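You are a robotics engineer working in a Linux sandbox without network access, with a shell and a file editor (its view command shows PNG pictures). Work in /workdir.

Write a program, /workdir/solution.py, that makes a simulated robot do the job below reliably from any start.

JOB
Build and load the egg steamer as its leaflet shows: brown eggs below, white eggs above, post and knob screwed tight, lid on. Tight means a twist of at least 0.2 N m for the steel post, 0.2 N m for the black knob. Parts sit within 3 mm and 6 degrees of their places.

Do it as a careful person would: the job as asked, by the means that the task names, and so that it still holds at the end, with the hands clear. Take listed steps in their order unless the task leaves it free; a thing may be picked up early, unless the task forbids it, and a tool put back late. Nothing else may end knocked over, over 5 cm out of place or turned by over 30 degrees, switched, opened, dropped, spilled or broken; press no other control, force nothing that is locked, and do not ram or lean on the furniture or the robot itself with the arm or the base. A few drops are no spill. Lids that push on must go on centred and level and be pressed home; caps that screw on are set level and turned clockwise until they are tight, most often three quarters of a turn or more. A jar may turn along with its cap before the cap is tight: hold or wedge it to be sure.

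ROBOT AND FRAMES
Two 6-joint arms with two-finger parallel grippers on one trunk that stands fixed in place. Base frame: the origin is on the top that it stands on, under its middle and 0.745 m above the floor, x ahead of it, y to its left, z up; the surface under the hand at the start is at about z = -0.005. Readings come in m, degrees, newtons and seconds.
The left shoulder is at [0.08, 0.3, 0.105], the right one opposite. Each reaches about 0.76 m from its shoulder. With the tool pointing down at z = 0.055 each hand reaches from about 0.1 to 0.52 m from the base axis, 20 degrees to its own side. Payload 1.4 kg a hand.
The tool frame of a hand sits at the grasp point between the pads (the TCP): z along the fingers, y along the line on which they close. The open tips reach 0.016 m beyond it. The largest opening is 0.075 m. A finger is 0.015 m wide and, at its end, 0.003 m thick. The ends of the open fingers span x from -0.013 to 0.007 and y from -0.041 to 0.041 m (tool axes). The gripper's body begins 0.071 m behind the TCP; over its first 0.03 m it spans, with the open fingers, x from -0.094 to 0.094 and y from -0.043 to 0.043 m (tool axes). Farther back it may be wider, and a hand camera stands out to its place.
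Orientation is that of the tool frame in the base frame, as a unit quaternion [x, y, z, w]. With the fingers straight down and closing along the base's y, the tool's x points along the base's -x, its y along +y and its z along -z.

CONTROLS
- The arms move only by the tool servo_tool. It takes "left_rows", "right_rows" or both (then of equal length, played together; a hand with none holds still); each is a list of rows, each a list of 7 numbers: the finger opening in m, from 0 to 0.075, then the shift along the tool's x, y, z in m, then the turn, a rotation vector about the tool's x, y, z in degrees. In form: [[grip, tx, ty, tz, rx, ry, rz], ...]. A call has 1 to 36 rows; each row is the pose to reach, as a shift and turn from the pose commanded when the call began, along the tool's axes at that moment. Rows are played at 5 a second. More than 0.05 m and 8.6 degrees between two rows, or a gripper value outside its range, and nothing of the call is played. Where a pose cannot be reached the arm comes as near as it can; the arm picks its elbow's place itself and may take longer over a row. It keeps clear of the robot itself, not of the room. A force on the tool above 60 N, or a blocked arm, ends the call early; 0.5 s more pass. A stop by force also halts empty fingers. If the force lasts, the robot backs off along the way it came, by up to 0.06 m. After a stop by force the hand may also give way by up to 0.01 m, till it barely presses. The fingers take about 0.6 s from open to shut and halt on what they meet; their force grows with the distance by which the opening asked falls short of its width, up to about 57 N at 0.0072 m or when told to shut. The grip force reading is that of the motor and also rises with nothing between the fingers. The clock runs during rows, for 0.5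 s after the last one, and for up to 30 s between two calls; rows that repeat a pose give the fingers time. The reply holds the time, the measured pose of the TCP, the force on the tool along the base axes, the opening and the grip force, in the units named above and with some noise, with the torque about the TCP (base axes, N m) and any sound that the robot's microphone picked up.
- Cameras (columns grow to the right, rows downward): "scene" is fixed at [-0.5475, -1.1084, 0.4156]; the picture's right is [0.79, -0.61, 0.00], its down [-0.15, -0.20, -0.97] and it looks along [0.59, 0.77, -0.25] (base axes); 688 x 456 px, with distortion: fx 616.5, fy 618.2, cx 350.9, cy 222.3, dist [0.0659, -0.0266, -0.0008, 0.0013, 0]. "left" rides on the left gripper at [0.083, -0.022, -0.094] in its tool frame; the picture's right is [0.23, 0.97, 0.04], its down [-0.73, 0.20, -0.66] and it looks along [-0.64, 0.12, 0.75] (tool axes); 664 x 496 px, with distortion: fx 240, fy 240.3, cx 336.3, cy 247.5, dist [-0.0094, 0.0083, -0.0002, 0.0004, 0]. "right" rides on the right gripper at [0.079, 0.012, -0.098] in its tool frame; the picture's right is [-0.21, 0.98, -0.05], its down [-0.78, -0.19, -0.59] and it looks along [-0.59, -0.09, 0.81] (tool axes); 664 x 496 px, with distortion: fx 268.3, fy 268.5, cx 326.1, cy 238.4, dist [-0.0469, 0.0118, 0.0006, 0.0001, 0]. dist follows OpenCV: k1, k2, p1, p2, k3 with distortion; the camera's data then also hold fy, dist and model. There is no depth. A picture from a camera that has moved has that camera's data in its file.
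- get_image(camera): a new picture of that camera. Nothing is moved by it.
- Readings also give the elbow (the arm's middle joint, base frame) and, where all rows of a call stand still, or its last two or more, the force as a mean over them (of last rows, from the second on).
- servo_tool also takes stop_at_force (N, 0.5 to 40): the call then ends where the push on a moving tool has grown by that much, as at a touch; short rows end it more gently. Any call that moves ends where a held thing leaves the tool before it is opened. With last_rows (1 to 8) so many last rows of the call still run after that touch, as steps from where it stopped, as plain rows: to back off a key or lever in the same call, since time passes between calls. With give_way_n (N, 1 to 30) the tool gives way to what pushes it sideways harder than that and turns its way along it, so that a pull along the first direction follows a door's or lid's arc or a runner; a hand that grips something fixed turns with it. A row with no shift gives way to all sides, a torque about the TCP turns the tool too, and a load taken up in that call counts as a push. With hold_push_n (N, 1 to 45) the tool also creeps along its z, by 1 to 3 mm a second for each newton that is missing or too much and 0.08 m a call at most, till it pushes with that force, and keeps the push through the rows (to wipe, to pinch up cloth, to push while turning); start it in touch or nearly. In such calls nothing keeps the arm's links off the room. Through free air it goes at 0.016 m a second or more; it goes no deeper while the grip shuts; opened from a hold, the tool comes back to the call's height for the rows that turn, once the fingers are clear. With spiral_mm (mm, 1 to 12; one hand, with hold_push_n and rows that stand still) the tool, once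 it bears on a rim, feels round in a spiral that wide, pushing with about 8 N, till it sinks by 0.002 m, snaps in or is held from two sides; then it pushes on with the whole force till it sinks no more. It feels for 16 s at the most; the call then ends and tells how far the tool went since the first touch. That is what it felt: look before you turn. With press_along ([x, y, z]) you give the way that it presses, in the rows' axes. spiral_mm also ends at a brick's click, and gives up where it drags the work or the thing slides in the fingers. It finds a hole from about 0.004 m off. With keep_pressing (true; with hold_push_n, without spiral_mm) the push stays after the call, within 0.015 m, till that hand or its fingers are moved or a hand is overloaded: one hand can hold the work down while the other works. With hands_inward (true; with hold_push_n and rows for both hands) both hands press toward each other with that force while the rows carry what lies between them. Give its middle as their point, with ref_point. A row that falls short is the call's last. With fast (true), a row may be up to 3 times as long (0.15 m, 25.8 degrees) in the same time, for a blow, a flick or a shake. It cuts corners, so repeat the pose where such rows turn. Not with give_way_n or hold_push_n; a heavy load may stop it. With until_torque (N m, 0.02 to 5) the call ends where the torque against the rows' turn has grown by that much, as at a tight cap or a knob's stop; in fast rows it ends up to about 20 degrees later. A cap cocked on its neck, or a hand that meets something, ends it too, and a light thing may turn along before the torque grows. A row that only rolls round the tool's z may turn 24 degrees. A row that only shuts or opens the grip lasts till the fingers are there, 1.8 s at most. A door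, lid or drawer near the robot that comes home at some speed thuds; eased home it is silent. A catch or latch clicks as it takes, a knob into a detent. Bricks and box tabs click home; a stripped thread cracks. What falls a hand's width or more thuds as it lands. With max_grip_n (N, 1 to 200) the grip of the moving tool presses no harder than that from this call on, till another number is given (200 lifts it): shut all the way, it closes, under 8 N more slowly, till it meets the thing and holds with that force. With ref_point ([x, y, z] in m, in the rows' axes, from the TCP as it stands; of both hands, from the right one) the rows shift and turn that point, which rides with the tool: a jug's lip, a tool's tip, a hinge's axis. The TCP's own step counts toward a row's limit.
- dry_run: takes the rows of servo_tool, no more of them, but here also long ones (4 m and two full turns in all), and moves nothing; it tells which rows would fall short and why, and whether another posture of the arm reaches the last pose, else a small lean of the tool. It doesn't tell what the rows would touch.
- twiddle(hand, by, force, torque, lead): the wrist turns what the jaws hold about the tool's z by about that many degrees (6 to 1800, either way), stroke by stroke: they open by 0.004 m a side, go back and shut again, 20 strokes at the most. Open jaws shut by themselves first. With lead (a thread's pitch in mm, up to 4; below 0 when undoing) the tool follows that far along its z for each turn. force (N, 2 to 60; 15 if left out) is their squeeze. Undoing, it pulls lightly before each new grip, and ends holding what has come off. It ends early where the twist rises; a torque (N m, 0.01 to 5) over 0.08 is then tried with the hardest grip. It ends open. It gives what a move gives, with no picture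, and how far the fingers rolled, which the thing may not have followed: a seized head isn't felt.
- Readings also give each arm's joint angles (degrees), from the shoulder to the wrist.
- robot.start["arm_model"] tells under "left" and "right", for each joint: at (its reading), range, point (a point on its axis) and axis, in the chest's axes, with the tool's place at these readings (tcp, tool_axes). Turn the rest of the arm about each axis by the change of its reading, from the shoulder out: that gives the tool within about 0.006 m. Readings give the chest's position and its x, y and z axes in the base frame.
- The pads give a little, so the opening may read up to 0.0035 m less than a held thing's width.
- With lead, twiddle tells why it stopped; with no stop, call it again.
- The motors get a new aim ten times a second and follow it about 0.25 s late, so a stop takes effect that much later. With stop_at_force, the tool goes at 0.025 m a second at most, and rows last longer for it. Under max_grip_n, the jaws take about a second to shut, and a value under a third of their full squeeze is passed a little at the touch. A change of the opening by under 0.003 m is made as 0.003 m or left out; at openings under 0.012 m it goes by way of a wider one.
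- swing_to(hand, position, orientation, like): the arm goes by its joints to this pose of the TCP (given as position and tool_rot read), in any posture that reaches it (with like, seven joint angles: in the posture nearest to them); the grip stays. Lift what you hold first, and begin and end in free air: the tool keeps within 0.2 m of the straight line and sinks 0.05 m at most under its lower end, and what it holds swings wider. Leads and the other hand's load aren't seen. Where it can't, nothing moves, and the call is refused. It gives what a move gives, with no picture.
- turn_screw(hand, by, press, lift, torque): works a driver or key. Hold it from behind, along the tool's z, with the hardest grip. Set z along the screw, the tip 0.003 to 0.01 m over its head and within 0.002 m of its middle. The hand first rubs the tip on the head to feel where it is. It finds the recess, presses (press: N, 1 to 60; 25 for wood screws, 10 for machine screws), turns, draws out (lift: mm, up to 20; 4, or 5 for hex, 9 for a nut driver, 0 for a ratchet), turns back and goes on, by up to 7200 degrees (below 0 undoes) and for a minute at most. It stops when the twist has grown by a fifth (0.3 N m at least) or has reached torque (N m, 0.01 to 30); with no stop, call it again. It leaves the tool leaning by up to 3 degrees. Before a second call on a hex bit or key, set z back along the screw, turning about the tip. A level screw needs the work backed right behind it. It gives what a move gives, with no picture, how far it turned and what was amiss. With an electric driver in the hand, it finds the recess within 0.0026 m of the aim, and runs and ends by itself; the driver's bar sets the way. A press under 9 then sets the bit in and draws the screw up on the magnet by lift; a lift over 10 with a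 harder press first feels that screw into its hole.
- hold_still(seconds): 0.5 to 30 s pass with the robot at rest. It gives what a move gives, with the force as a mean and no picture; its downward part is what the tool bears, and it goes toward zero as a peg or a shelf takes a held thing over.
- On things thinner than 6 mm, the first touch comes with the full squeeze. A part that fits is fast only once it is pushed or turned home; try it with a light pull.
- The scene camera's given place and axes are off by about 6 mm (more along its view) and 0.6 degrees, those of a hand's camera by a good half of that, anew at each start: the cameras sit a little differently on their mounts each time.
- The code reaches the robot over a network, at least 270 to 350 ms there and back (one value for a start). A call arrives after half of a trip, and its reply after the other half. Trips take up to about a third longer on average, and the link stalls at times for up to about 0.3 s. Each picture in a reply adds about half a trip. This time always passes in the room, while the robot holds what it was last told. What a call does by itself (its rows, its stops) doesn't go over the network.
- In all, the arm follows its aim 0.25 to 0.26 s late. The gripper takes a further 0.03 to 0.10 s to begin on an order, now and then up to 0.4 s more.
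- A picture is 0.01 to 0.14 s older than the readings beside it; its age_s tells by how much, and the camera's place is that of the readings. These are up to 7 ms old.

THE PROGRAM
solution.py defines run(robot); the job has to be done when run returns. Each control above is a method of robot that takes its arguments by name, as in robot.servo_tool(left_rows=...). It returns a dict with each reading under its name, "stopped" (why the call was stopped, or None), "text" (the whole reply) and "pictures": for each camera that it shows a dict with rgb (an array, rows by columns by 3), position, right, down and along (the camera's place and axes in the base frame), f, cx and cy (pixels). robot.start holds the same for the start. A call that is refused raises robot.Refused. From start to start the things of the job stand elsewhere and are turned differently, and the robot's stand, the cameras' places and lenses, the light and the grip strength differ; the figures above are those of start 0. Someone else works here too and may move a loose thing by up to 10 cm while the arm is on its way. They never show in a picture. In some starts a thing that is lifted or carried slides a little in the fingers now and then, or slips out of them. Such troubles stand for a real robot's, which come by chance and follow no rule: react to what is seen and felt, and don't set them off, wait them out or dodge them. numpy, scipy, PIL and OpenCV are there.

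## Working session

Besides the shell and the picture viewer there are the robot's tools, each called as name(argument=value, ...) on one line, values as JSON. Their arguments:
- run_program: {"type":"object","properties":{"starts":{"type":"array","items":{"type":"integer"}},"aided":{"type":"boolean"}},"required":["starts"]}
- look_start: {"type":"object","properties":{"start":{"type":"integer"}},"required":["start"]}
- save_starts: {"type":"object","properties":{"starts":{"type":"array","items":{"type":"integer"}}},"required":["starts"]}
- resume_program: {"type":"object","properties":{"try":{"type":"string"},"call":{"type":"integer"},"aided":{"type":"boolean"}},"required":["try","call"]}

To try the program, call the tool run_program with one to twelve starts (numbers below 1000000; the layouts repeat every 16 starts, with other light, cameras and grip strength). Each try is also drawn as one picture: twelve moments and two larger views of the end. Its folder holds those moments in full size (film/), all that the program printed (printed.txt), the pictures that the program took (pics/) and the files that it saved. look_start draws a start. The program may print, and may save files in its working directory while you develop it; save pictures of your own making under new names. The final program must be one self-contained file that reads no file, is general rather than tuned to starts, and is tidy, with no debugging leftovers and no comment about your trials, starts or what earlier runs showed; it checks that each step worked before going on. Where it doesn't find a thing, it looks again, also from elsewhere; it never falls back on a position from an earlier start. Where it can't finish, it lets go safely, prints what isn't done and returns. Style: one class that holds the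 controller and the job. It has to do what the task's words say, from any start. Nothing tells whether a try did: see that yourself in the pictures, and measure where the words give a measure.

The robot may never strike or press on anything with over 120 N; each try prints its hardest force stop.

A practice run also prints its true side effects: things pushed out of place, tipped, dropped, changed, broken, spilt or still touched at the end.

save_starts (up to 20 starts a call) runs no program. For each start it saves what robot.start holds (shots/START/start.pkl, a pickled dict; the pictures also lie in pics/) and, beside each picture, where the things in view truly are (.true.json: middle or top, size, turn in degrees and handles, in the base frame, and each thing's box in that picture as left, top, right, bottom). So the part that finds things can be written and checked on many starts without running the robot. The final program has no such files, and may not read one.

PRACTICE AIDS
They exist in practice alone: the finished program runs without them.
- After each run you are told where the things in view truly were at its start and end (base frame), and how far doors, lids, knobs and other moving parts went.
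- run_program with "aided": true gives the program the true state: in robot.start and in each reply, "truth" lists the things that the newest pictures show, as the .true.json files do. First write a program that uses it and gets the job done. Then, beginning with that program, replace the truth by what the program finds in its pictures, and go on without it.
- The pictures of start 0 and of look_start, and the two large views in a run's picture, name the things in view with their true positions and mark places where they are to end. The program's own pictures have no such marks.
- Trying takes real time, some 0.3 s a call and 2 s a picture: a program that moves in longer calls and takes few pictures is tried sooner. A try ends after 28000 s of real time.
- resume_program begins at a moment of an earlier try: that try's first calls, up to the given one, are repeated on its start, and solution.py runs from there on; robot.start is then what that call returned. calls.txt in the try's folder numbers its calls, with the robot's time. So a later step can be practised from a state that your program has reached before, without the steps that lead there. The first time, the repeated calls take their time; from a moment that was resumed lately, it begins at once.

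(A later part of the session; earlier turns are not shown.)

View /workdir/dev/scenes0.png

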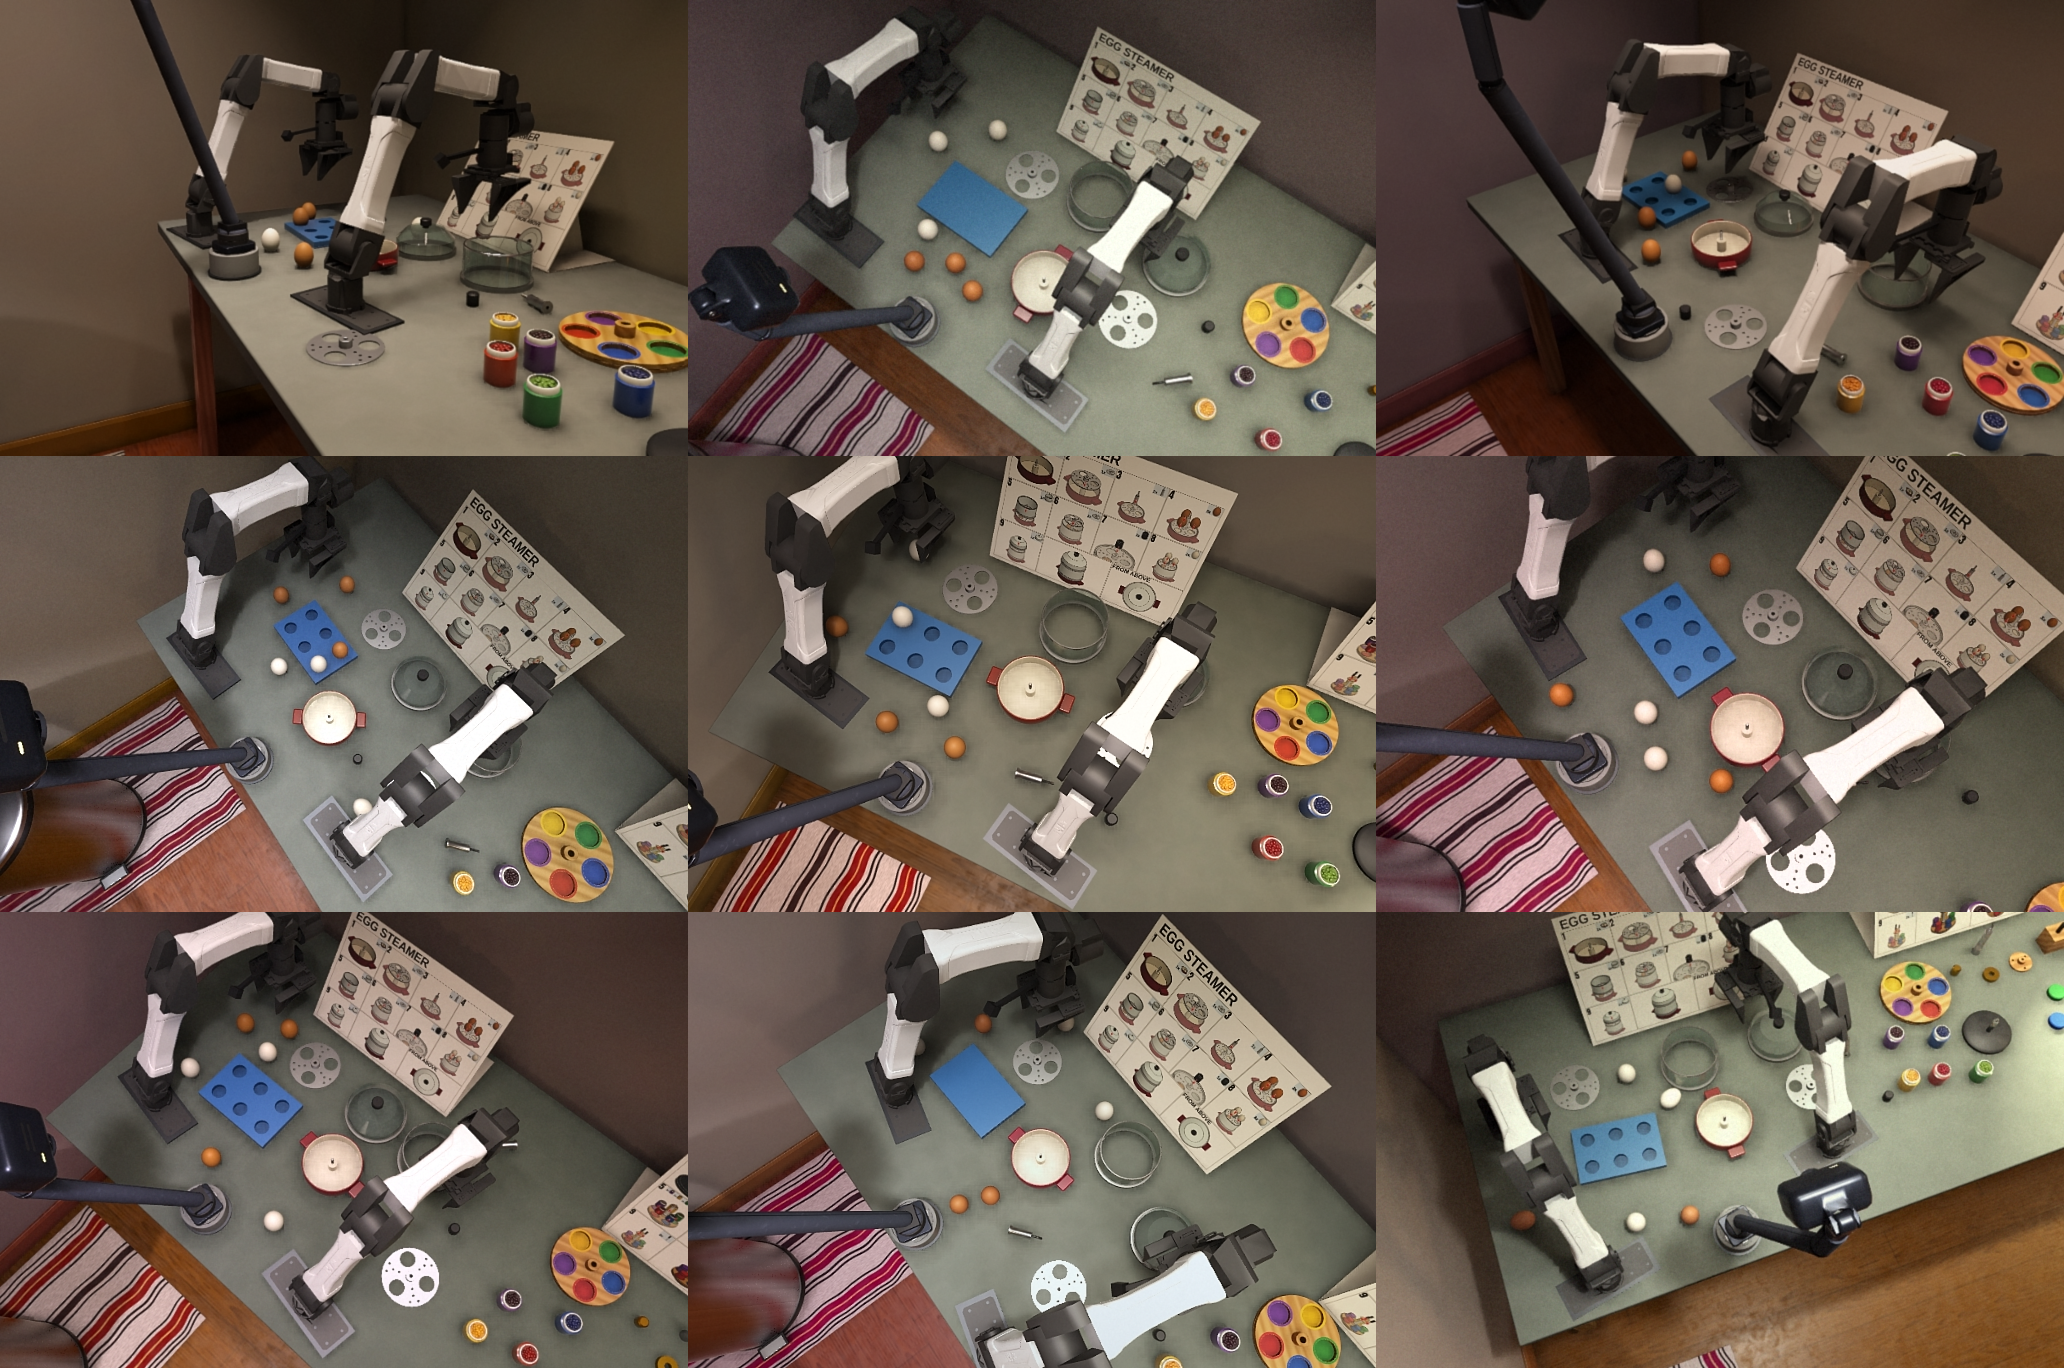

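View /workdir/dev/scenes1.png

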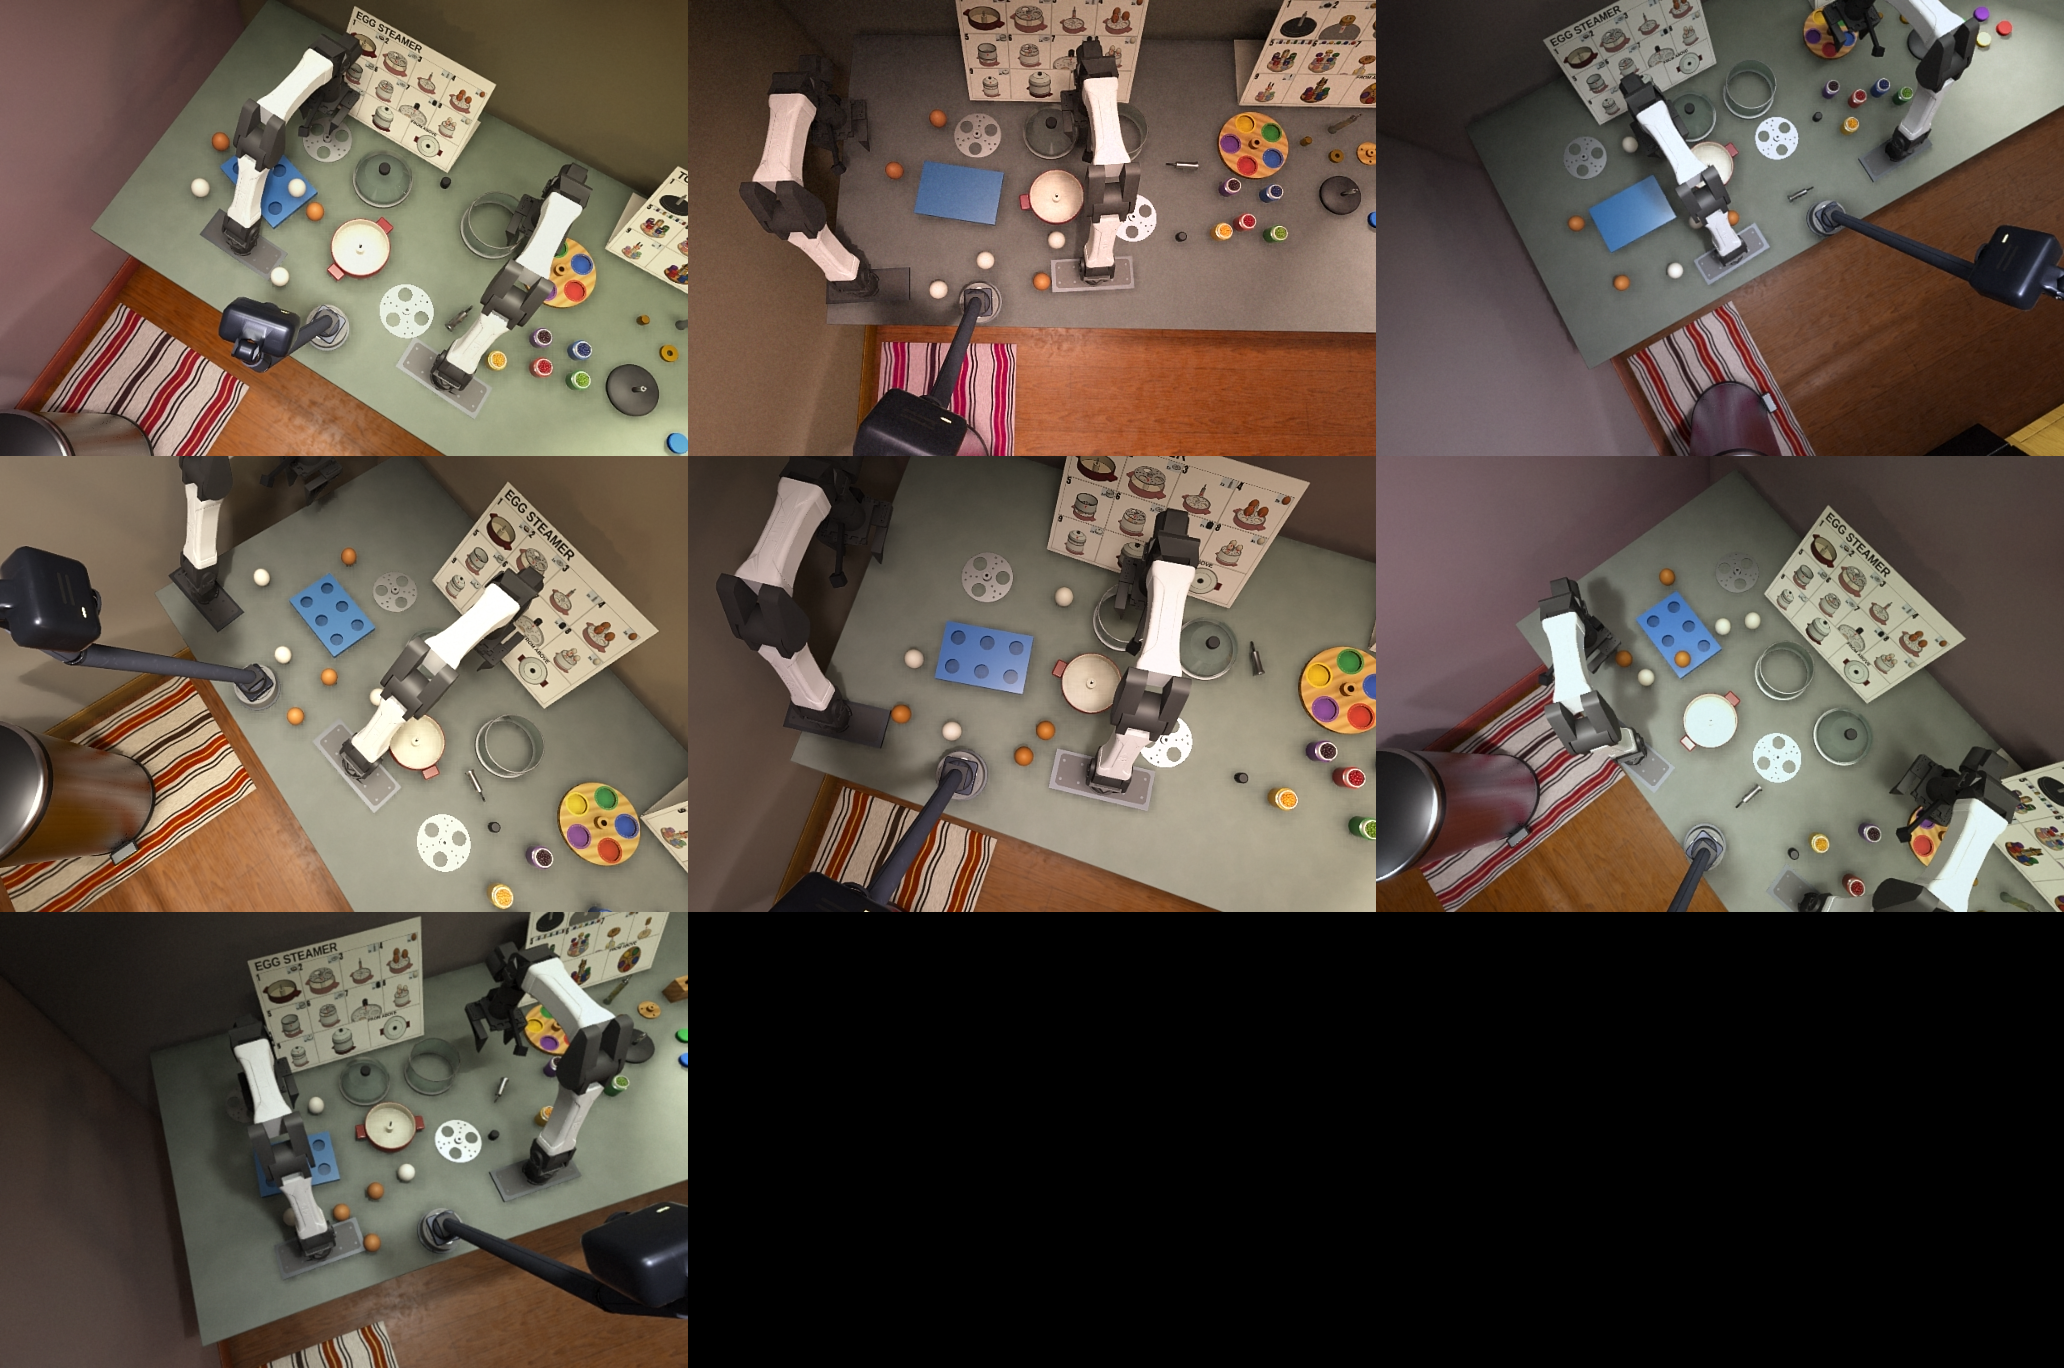

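look_start(start=10)

```text
time_s: 0.0
left_position: [0.3961, 0.2953, 0.1242]
left_tool_rot: [-0.001, 1.0, -0.003, -0.004]
left_contact_force: [-1.3, 0.1, 0.7]
left_ft_torque: [-0.01, 0.01, 0.0]
left_gripper_width: 0.075
left_grip_force: 0.1
left_joint angles: [0.5, 24.8, 0.0, 74.5, 81.2, 89.6, 0.6]
left_elbow: [0.1911, 0.2991, 0.3451]
right_position: [0.3966, -0.2956, 0.1272]
right_tool_rot: [0.0, 1.0, 0.004, -0.004]
right_contact_force: [0.1, 0.2, -0.2]
right_ft_torque: [0.03, -0.02, 0.0]
right_gripper_width: 0.075
right_grip_force: 0.0
right_joint angles: [0.5, 25.0, 0.0, 73.6, 81.9, 89.6, 0.6]
right_elbow: [0.1907, -0.2987, 0.3441]
chest position: [0.0001, 0.0001, 0.1051]
chest axes: [[1.0, 0.0, 0.0], [0.0, 1.0, 0.0], [0.0, 0.0, 1.0]]
pictures: runs/002_start10/pics/000_scene.png, runs/002_start10/pics/000_right.png, runs/002_start10/pics/000_left.png
```

```bash
cd /workdir; cat > dev/lib0.py <<'E'
import numpy as np, cv2, pickle, time, os
from scipy.spatial.transform import Rotation as Rot, Slerp

def unit(v):
    v=np.asarray(v,float); return v/np.linalg.norm(v)
def rot(axis,deg):
    return Rot.from_rotvec(unit(axis)*np.radians(deg)).as_matrix()
DOWN=np.diag([-1.,1.,-1.])
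def down(yaw,pitch=0):
    "pitch>0: fingers point outward (away from the camera side)"
    return rot([0,0,1],yaw)@rot([0,1,0],-pitch)@DOWN

class Ctl:
    def __init__(s,robot):
        s.r=robot; s.last=robot.start; s.log=[]
        s.cmd={h:s.read(h) for h in('left','right')}
        s.grip={h:s.last[h+'_gripper_width'] for h in s.cmd}
        s.n=0
    def read(s,h):
        return np.array(s.last[h+'_position']),Rot.from_quat(s.last[h+'_tool_rot']).as_matrix()
    def call(s,name,**k):
        t=time.time()
        r=getattr(s.r,name)(**k); s.n+=1
        if 'left_position' in r: s.last=r
        s.log.append((name,k,r,{h:s.cmd[h] for h in s.cmd}))
        s.dt=time.time()-t
        return r
    def rep(s,h,tag=''):
        p,R=s.read(h); pc,Rc=s.cmd[h]
        print(s.n,tag,h,'t',s.last['time_s'],'p',p.round(4),'err',((p-pc)*1000).round(1),np.degrees(Rot.from_matrix(R@Rc.T).as_rotvec()).round(1),'F',s.last[h+'_contact_force'],'T',s.last[h+'_ft_torque'],'w',s.last[h+'_gripper_width'],'q',s.last[h+'_joint angles'],s.last['stopped'],'real %.1f'%s.dt)
    def move(s,h,p,R=None,grip=None,step=0.03,astep=7,hold=0,**k):
        p0,R0=s.cmd[h]; p=np.array(p,float); R=R0 if R is None else R
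        if grip is not None: s.grip[h]=grip
        d=R0.T@(p-p0); rv=np.degrees(Rot.from_matrix(R0.T@R).as_rotvec())
        n=max(1,int(np.ceil(max(np.linalg.norm(d)/step,np.linalg.norm(rv)/astep))))
        rows=[[s.grip[h],*(d*min(i,n)/n),*(rv*min(i,n)/n)] for i in range(1,n+1+hold)]
        rows=[[float(x) for x in r] for r in rows]
        s.cmd[h]=(p,R)
        return s.call('servo_tool',**{h+'_rows':rows},**k)
    def swing(s,h,p,R):
        r=s.call('swing_to',hand=h,position=[float(x) for x in p],orientation=[float(x) for x in Rot.from_matrix(R).as_quat()])
        s.cmd[h]=(np.array(p,float),R); return r
    def pic(s,c):
        return s.call('get_image',camera=c)
    def save(s):
        pickle.dump((s.r.start,s.log),open('log.pkl','wb'))
E
cat dev/lib0.py > solution.py; cat >> solution.py <<'E'
def run(robot):
    c=Ctl(robot)
    print(os.getcwd())
    r=c.move('right',[0.40,-0.18,0.25],down(-12,20),hold=2); print(r['text']); print(r.keys(), r['pictures'].keys()); c.rep('right')
    r=c.pic('right'); print(r['text']); print(r.keys()); c.rep('right')
    for p in ([0.50,-0.09,0.16],[0.49,-0.19,0.16],[0.46,-0.29,0.16],[0.51,-0.29,0.21],[0.53,-0.19,0.21],[0.55,-0.09,0.21]):
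        c.move('right',p,down(-12,20),hold=2); c.rep('right'); c.pic('right'); c.rep('right')
    c.pic('scene')
    c.save()
E
```

```text
(no output)
```

run_program(starts=[0], aided=true)

```text
start 0: the program ran to its end; ended at 17 s after 15 calls; force stops 0; side effects: none; picture: runs/003_start0/film.png
truly, at the start (base frame, m): steamer base middle [0.257, -0.12, 0.024], turned -97.0 degrees; egg rack middle [-0.031, -0.42, 0.003], turned 178.0 degrees; glass collar middle [0.385, -0.366, 0.033], turned 71.0 degrees; egg rack middle [0.489, 0.176, 0.003], turned 0.0 degrees; glass lid middle [0.412, -0.139, 0.034], turned -102.0 degrees; brown egg middle [0.289, 0.192, 0.029], turned -137.0 degrees; brown egg middle [0.132, -0.06, 0.022], turned -162.0 degrees; brown egg middle [0.354, 0.253, 0.022], turned 16.0 degrees; white egg middle [0.43, 0.058, 0.022], turned -68.0 degrees; white egg middle [0.135, 0.083, 0.022], turned 117.0 degrees; white egg middle [0.476, -0.052, 0.022], turned 20.0 degrees; steel post middle [0.336, -0.491, 0.005], turned 71.0 degrees; black knob middle [0.251, -0.423, 0.008], turned -108.0 degrees; egg holder middle [0.309, 0.12, 0.004], turned -102.0 degrees; egg steamer leaflet middle [0.637, -0.219, 0.126], turned -102.0 degrees; yellow topping pot middle [0.16, -0.565, 0.02], turned 71.0 degrees
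truly, at the end (base frame, m): steamer base middle [0.257, -0.12, 0.024], turned -97.0 degrees; egg rack middle [-0.031, -0.42, 0.003], turned 178.0 degrees; glass collar middle [0.385, -0.366, 0.033], turned 71.0 degrees; egg rack middle [0.489, 0.176, 0.003], turned 0.0 degrees; glass lid middle [0.398, -0.212, 0.034], turned -102.0 degrees; brown egg middle [0.289, 0.192, 0.029], turned -137.0 degrees; brown egg middle [0.132, -0.06, 0.022], turned -162.0 degrees; brown egg middle [0.354, 0.253, 0.022], turned 16.0 degrees; white egg middle [0.43, 0.058, 0.022], turned -68.0 degrees; white egg middle [0.135, 0.083, 0.022], turned 117.0 degrees; white egg middle [0.476, -0.052, 0.022], turned 20.0 degrees; steel post middle [0.336, -0.491, 0.005], turned 71.0 degrees; black knob middle [0.251, -0.423, 0.008], turned -108.0 degrees; egg steamer leaflet middle [0.637, -0.219, 0.126], turned -102.0 degrees; egg holder middle [0.309, 0.12, 0.004], turned -102.0 degrees
n', 'truth', 'pictures'])
2  right t 1.9 p [ 0.3998 -0.2073  0.216 ] err [ -0.2 -27.3 -34. ] [0.5 5.2 2.9] F [3.1, -0.1, 0.3] T [0.01, 0.04, 0.07] w 0.075 q [15.4, 19.1, 0.0, 59.9, 87.6, 96.4, 23.7] None real 1.5
3  right t 5.0 p [ 0.4853 -0.113   0.1276] err [-14.7 -23.  -32.4] [0.7 4.8 2.9] F [-4.7, -2.3, -1.6] T [0.03, 0.02, 0.01] w 0.075 q [23.9, 46.0, 0.0, 38.4, 82.9, 98.4, 32.0] None real 2.3
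4  right t 5.0 p [ 0.4853 -0.113   0.1276] err [-14.7 -23.  -32.4] [0.7 4.8 2.9] F [-4.7, -2.3, -1.6] T [0.03, 0.02, 0.01] w 0.075 q [23.9, 46.0, 0.0, 38.4, 82.9, 98.4, 32.0] None real 1.4
5  right t 7.5 p [ 0.4834 -0.2118  0.1183] err [ -6.6 -21.8 -41.7] [-0.   5.2  2.1] F [4.3, 1.0, 2.9] T [-0.03, 0.05, -0.03] w 0.075 q [12.1, 33.7, 0.0, 61.4, 71.3, 96.4, 21.1] None real 1.8
6  right t 7.5 p [ 0.4834 -0.2118  0.1183] err [ -6.6 -21.8 -41.7] [-0.   5.2  2.1] F [4.3, 1.0, 2.9] T [-0.03, 0.05, -0.03] w 0.075 q [12.1, 33.7, 0.0, 61.4, 71.3, 96.4, 21.1] None real 1.1
7  right t 10.1 p [ 0.4572 -0.3117  0.1213] err [ -2.8 -21.7 -38.7] [0.2 5.1 2.1] F [4.3, 0.6, 2.0] T [0.0, 0.06, -0.02] w 0.075 q [-1.3, 24.0, 0.0, 75.5, 65.9, 92.9, 8.0] None real 1.5
8  right t 10.1 p [ 0.4572 -0.3117  0.1213] err [ -2.8 -21.7 -38.7] [0.2 5.1 2.1] F [4.3, 0.6, 2.0] T [0.0, 0.06, -0.02] w 0.075 q [-1.3, 24.0, 0.0, 75.5, 65.9, 92.9, 8.0] None real 1.1
9  right t 12.6 p [ 0.5112 -0.3119  0.1766] err [  1.2 -21.9 -33.4] [0.1 2.6 2.3] F [-0.3, 0.2, 1.2] T [-0.05, -0.03, -0.04] w 0.075 q [-1.2, 43.0, 0.0, 32.1, 87.6, 92.9, 8.0] None real 1.7
10  right t 12.6 p [ 0.5112 -0.3119  0.1766] err [  1.2 -21.9 -33.4] [0.1 2.6 2.3] F [-0.3, 0.2, 1.2] T [-0.05, -0.03, -0.04] w 0.075 q [-1.2, 43.0, 0.0, 32.1, 87.6, 92.9, 8.0] None real 1.1
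11  right t 14.2 p [ 0.5112 -0.3119  0.1767] err [ -18.8 -121.9  -33.3] [0.1 2.4 2.3] F [-0.5, -0.8, 1.4] T [-0.04, -0.03, -0.04] w 0.075 q [-1.2, 43.0, 0.0, 32.1, 87.6, 92.9, 8.0] None real 0.8
12  right t 14.2 p [ 0.5112 -0.3119  0.1767] err [ -18.8 -121.9  -33.3] [0.1 2.4 2.3] F [-0.5, -0.8, 1.4] T [-0.04, -0.03, -0.04] w 0.075 q [-1.2, 43.0, 0.0, 32.1, 87.6, 92.9, 8.0] None real 1.0
13  right t 16.0 p [ 0.5132 -0.278   0.1659] err [ -36.8 -188.   -44.1] [0.7 3.7 3.1] F [3.8, -0.3, 2.3] T [-0.04, 0.05, 0.04] w 0.075 q [2.9, 44.3, 0.0, 32.3, 87.4, 93.3, 11.3] None real 1.0
14  right t 16.0 p [ 0.5132 -0.278   0.1659] err [ -36.8 -188.   -44.1] [0.7 3.7 3.1] F [3.8, -0.3, 2.3] T [-0.04, 0.05, 0.04] w 0.075 q [2.9, 44.3, 0.0, 32.3, 87.4, 93.3, 11.3] None real 1.2
```

```bash
cd /workdir; ls -R runs/003_start0; head -60 runs/003_start0/printed.txt | cut -c1-600; cat runs/003_start0/calls.txt | cut -c1-250
```

```text
runs/003_start0:
calls.txt
film
film.png
log.pkl
pics
printed.txt
solution.py

runs/003_start0/film:
00_0s.png
01_0s.png
02_5s.png
03_5s.png
04_11s.png
05_11s.png
06_16s.png
07_16s.png
08_17s.png
09_17s.png
10_17s.png
11_17s.png

runs/003_start0/pics:
000_left.json
000_left.png
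000_right.json
000_right.png
000_scene.json
000_scene.png
002_right.json
002_right.png
004_right.json
004_right.png
007_right.json
007_right.png
009_right.json
009_right.png
012_right.json
012_right.png
014_right.json
014_right.png
017_right.json
017_right.png
018_scene.json
018_scene.png
/workdir/runs/003_start0
time_s: 1.9
left_position: [0.396, 0.2952, 0.1208]
left_tool_rot: [-0.001, 1.0, -0.004, -0.006]
left_contact_force: [-0.4, 0.3, -0.3]
left_ft_torque: [-0.01, 0.02, 0.02]
left_gripper_width: 0.075
left_grip_force: 0.0
left_joint angles: [0.6, 24.8, 0.0, 75.3, 80.5, 89.6, 0.6]
left_elbow: [0.1911, 0.299, 0.345]
right_position: [0.3998, -0.2073, 0.216]
right_tool_rot: [0.078, 0.989, -0.014, 0.128]
right_contact_force: [3.1, -0.1, 0.3]
right_ft_torque: [0.01, 0.04, 0.07]
right_gripper_width: 0.075
right_grip_force: 0.0
right_joint angles: [15.4, 19.1, 0.0, 59.9, 87.6, 96.4, 23.7]
right_elbow: [0.1629, -0.272, 0.354]
right hand out of reach, approached as far as the arm can: row 5 (row 5: joint 4 at its end (1 is at the shoulder); short by 0.011 m and 1.0 degrees)
right joints allow a turn about the tool's z of: [90.0, -150.0]
chest position: [-0.0002, 0.0, 0.1049]
chest axes: [[1.0, 0.0, 0.0], [0.0, 1.0, 0.0], [0.0, 0.0, 1.0]]
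dict_keys(['stopped', 'text', 'time_s', 'left_position', 'left_tool_rot', 'left_contact_force', 'left_ft_torque', 'left_gripper_width', 'left_grip_force', 'left_joint angles', 'left_elbow', 'right_position', 'right_tool_rot', 'right_contact_force', 'right_ft_torque', 'right_gripper_width', 'right_grip_force', 'right_joint angles', 'right_elbow', 'right hand out of reach, approached as far as the arm can', "right joints allow a turn about the tool's z of", 'chest position', 'chest axes', 'truth', 'pictures']) dict_keys([])
1  right t 1.9 p [ 0.3998 -0.2073  0.216 ] err [ -0.2 -27.3 -34. ] [0.5 5.2 2.9] F [3.1, -0.1, 0.3] T [0.01, 0.04, 0.07] w 0.075 q [15.4, 19.1, 0.0, 59.9, 87.6, 96.4, 23.7] None real 1.4
taken
dict_keys(['stopped', 'text', 'taken', 'truth', 'pictures'])
2  right t 1.9 p [ 0.3998 -0.2073  0.216 ] err [ -0.2 -27.3 -34. ] [0.5 5.2 2.9] F [3.1, -0.1, 0.3] T [0.01, 0.04, 0.07] w 0.075 q [15.4, 19.1, 0.0, 59.9, 87.6, 96.4, 23.7] None real 1.5
3  right t 5.0 p [ 0.4853 -0.113   0.1276] err [-14.7 -23.  -32.4] [0.7 4.8 2.9] F [-4.7, -2.3, -1.6] T [0.03, 0.02, 0.01] w 0.075 q [23.9, 46.0, 0.0, 38.4, 82.9, 98.4, 32.0] None real 2.3
4  right t 5.0 p [ 0.4853 -0.113   0.1276] err [-14.7 -23.  -32.4] [0.7 4.8 2.9] F [-4.7, -2.3, -1.6] T [0.03, 0.02, 0.01] w 0.075 q [23.9, 46.0, 0.0, 38.4, 82.9, 98.4, 32.0] None real 1.4
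5  right t 7.5 p [ 0.4834 -0.2118  0.1183] err [ -6.6 -21.8 -41.7] [-0.   5.2  2.1] F [4.3, 1.0, 2.9] T [-0.03, 0.05, -0.03] w 0.075 q [12.1, 33.7, 0.0, 61.4, 71.3, 96.4, 21.1] None real 1.8
6  right t 7.5 p [ 0.4834 -0.2118  0.1183] err [ -6.6 -21.8 -41.7] [-0.   5.2  2.1] F [4.3, 1.0, 2.9] T [-0.03, 0.05, -0.03] w 0.075 q [12.1, 33.7, 0.0, 61.4, 71.3, 96.4, 21.1] None real 1.1
7  right t 10.1 p [ 0.4572 -0.3117  0.1213] err [ -2.8 -21.7 -38.7] [0.2 5.1 2.1] F [4.3, 0.6, 2.0] T [0.0, 0.06, -0.02] w 0.075 q [-1.3, 24.0, 0.0, 75.5, 65.9, 92.9, 8.0] None real 1.5
8  right t 10.1 p [ 0.4572 -0.3117  0.1213] err [ -2.8 -21.7 -38.7] [0.2 5.1 2.1] F [4.3, 0.6, 2.0] T [0.0, 0.06, -0.02] w 0.075 q [-1.3, 24.0, 0.0, 75.5, 65.9, 92.9, 8.0] None real 1.1
9  right t 12.6 p [ 0.5112 -0.3119  0.1766] err [  1.2 -21.9 -33.4] [0.1 2.6 2.3] F [-0.3, 0.2, 1.2] T [-0.05, -0.03, -0.04] w 0.075 q [-1.2, 43.0, 0.0, 32.1, 87.6, 92.9, 8.0] None real 1.7
10  right t 12.6 p [ 0.5112 -0.3119  0.1766] err [  1.2 -21.9 -33.4] [0.1 2.6 2.3] F [-0.3, 0.2, 1.2] T [-0.05, -0.03, -0.04] w 0.075 q [-1.2, 43.0, 0.0, 32.1, 87.6, 92.9, 8.0] None real 1.1
11  right t 14.2 p [ 0.5112 -0.3119  0.1767] err [ -18.8 -121.9  -33.3] [0.1 2.4 2.3] F [-0.5, -0.8, 1.4] T [-0.04, -0.03, -0.04] w 0.075 q [-1.2, 43.0, 0.0, 32.1, 87.6, 92.9, 8.0] None real 0.8
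12  right t 14.2 p [ 0.5112 -0.3119  0.1767] err [ -18.8 -121.9  -33.3] [0.1 2.4 2.3] F [-0.5, -0.8, 1.4] T [-0.04, -0.03, -0.04] w 0.075 q [-1.2, 43.0, 0.0, 32.1, 87.6, 92.9, 8.0] None real 1.0
13  right t 16.0 p [ 0.5132 -0.278   0.1659] err [ -36.8 -188.   -44.1] [0.7 3.7 3.1] F [3.8, -0.3, 2.3] T [-0.04, 0.05, 0.04] w 0.075 q [2.9, 44.3, 0.0, 32.3, 87.4, 93.3, 11.3] None real 1.0
14  right t 16.0 p [ 0.5132 -0.278   0.1659] err [ -36.8 -188.   -44.1] [0.7 3.7 3.1] F [3.8, -0.3, 2.3] T [-0.04, 0.05, 0.04] w 0.075 q [2.9, 44.3, 0.0, 32.3, 87.4, 93.3, 11.3] None real 1.2
1 1.9 s servo_tool
2 2.3 s get_image
3 5.0 s servo_tool
4 5.3 s get_image
5 7.5 s servo_tool
6 7.9 s get_image
7 10.1 s servo_tool
8 10.5 s get_image
9 12.6 s servo_tool
10 12.9 s get_image
11 14.2 s servo_tool
12 14.6 s get_image
13 16.0 s servo_tool
14 16.4 s get_image
15 16.9 s get_image
```

```bash
cd /workdir; cat > dev/mont.py <<'E'
import sys
from PIL import Image, ImageDraw
# mont.py out cols scale rot files...
out,cols,sc,rot=sys.argv[1],int(sys.argv[2]),float(sys.argv[3]),int(sys.argv[4]); fs=sys.argv[5:]
ims=[]
for f in fs:
    crop=None
    if ':' in f: f,c=f.split(':'); crop=tuple(map(int,c.split(',')))
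    im=Image.open(f).convert('RGB')
    if crop: im=im.crop(crop)
    im=im.rotate(rot); im=im.resize((int(im.width*sc),int(im.height*sc)),Image.LANCZOS)
    ImageDraw.Draw(im).text((3,3),'/'.join(f.split('/')[-3::2]),fill=(255,255,0)); ims.append(im)
w=max(i.width for i in ims);h=max(i.height for i in ims)
W=Image.new('RGB',(w*cols,h*((len(ims)+cols-1)//cols)))
for i,im in enumerate(ims): W.paste(im,((i%cols)*w,(i//cols)*h))
W.save(out)
E
python3 dev/mont.py dev/m.png 2 1.5 180 runs/003_start0/pics/{002,004,007,012}_right.png
```

```text
(no output)
```

View /workdir/dev/m.png

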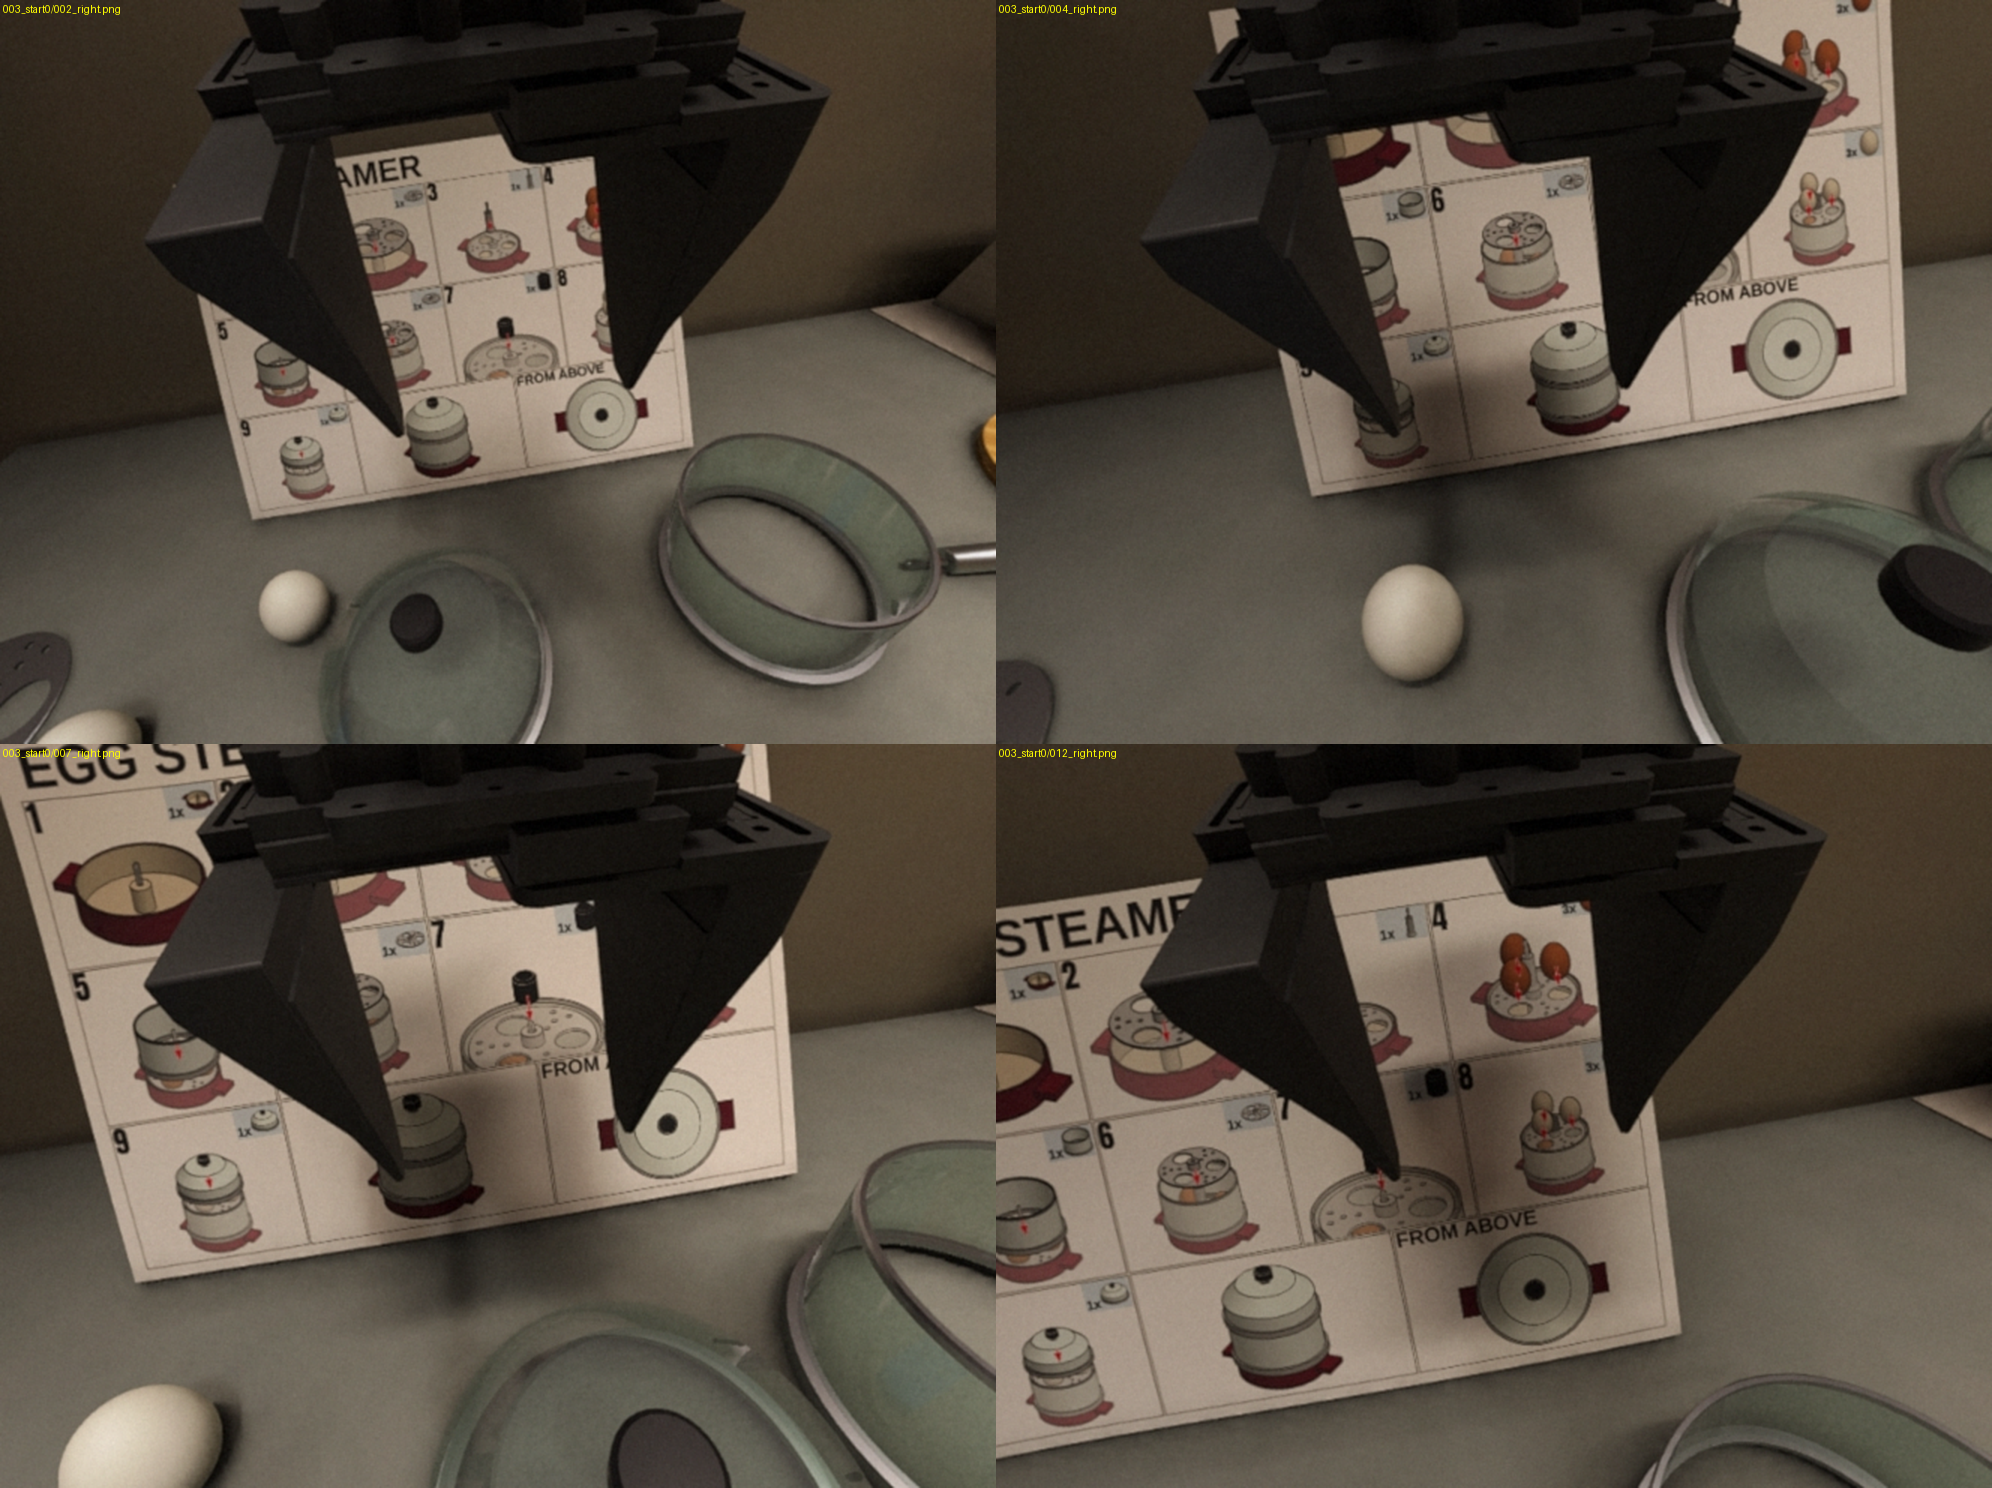

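```bash
cd /workdir; python3 dev/mont.py dev/m.png 5 0.6 180 shots/{1,2,3,4,5,6,7,8,9,10}/pics/000_{left,right}.png; python3 - <<'E'
import pickle,numpy as np
from scipy.spatial.transform import Rotation as Rot
np.set_printoptions(precision=3,suppress=True,linewidth=200)
for s in range(16):
    d=pickle.load(open(f'shots/{s}/start.pkl','rb'))
    o=f'{s:2d} '
    for h in('left','right'):
        R=Rot.from_quat(d[h+'_tool_rot']).as_matrix();p=d[h+'_position'];c=d['pictures'][h]
        o+=f"{np.array(p)} {R.T@(c['position']-p)} {(R.T@c['along']).round(2)} f{c['f']:.0f} "
    c=d['pictures']['scene']; print(o,c['position'].round(2),round(c['f']),d['pictures']['left']['rgb'].shape[:2],d['pictures']['left']['model'])
E
pip list 2>/dev/null | head -40; which gcc g++ cc
```

```text
 0 [0.396 0.295 0.121] [ 0.083 -0.021 -0.095] [-0.64  0.13  0.75] f240 [ 0.396 -0.296  0.124] [ 0.079  0.012 -0.097] [-0.59 -0.08  0.81] f268  [-0.55 -1.11  0.42] 616 (496, 664) radial
 1 [0.396 0.296 0.121] [ 0.085 -0.019 -0.1  ] [-0.61  0.18  0.77] f277 [ 0.397 -0.296  0.124] [ 0.079  0.011 -0.093] [-0.59 -0.09  0.81] f270  [-0.07 -0.4   1.38] 616 (496, 664) radial
 2 [0.396 0.296 0.114] [ 0.076 -0.016 -0.095] [-0.68  0.12  0.72] f255 [ 0.398 -0.295  0.127] [ 0.087  0.02  -0.098] [-0.66 -0.13  0.74] f272  [-0.36 -0.76  0.85] 629 (496, 664) radial
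 3 [0.398 0.296 0.116] [ 0.078 -0.018 -0.098] [-0.65  0.12  0.75] f309 [ 0.396 -0.296  0.124] [ 0.078  0.02  -0.095] [-0.63 -0.15  0.76] f256  [ 0.09 -0.28  1.05] 430 (496, 664) radial
 4 [0.396 0.295 0.121] [ 0.082 -0.018 -0.098] [-0.68  0.08  0.73] f277 [ 0.396 -0.296  0.124] [ 0.081  0.02  -0.094] [-0.65 -0.17  0.74] f260  [ 0.04 -0.29  1.12] 534 (496, 664) radial
 5 [0.398 0.295 0.121] [ 0.082 -0.016 -0.097] [-0.64  0.12  0.76] f276 [ 0.397 -0.296  0.124] [ 0.077  0.018 -0.097] [-0.68 -0.19  0.71] f270  [ 0.09 -0.36  1.12] 617 (496, 664) radial
 6 [0.397 0.295 0.12 ] [ 0.086 -0.019 -0.099] [-0.69  0.08  0.72] f278 [ 0.398 -0.295  0.124] [ 0.082  0.018 -0.097] [-0.57 -0.17  0.8 ] f287  [ 0.03 -0.43  1.35] 610 (496, 664) radial
 7 [0.396 0.295 0.121] [ 0.081 -0.022 -0.099] [-0.63  0.12  0.76] f246 [ 0.396 -0.296  0.124] [ 0.081  0.015 -0.097] [-0.61 -0.1   0.79] f294  [ 0.18 -0.2   1.06] 481 (496, 664) radial
 8 [0.397 0.295 0.121] [ 0.083 -0.021 -0.099] [-0.66  0.07  0.75] f285 [ 0.398 -0.295  0.124] [ 0.077  0.018 -0.096] [-0.63 -0.06  0.77] f259  [-0.21  0.23  1.41] 635 (496, 664) radial
 9 [0.397 0.295 0.124] [ 0.087 -0.018 -0.099] [-0.69  0.16  0.71] f293 [ 0.397 -0.295  0.121] [ 0.082  0.012 -0.097] [-0.63 -0.1   0.77] f269  [-0.17 -0.15  1.48] 604 (496, 664) radial
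10 [0.396 0.295 0.124] [ 0.083 -0.01  -0.099] [-0.64  0.15  0.75] f272 [ 0.397 -0.296  0.127] [ 0.076  0.012 -0.094] [-0.68 -0.14  0.72] f269  [ 0.02 -0.16  1.14] 422 (496, 664) radial
11 [0.397 0.295 0.122] [ 0.078 -0.012 -0.096] [-0.65  0.12  0.75] f245 [ 0.392 -0.295  0.126] [ 0.085  0.014 -0.094] [-0.61 -0.15  0.78] f227  [0.11 0.35 1.16] 387 (496, 664) radial
12 [0.396 0.295 0.129] [ 0.083 -0.017 -0.095] [-0.67  0.07  0.74] f269 [ 0.396 -0.295  0.124] [ 0.082  0.018 -0.094] [-0.61 -0.06  0.79] f226  [-0.04 -0.39  1.1 ] 463 (496, 664) radial
13 [0.395 0.295 0.122] [ 0.085 -0.017 -0.101] [-0.63  0.11  0.76] f308 [ 0.392 -0.295  0.126] [ 0.088  0.015 -0.099] [-0.58 -0.19  0.8 ] f226  [ 0.06 -0.16  1.17] 525 (496, 664) radial
14 [0.161 0.541 0.127] [ 0.076 -0.012 -0.095] [-0.65  0.09  0.76] f243 [ 0.397 -0.295  0.124] [ 0.084  0.019 -0.098] [-0.58 -0.16  0.8 ] f283  [0.16 0.12 1.1 ] 395 (496, 664) radial
15 [0.396 0.295 0.131] [ 0.085 -0.01  -0.096] [-0.71  0.14  0.69] f290 [ 0.394 -0.295  0.132] [ 0.082  0.023 -0.094] [-0.59 -0.16  0.79] f278  [-0.07  0.27  1.03] 401 (496, 664) radialwhich: no gcc in (/usr/local/sbin:/usr/local/bin:/usr/sbin:/usr/bin:/sbin:/bin)
which: no g++ in (/usr/local/sbin:/usr/local/bin:/usr/sbin:/usr/bin:/sbin:/bin)
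which: no cc in (/usr/local/sbin:/usr/local/bin:/usr/sbin:/usr/bin:/sbin:/bin)
```

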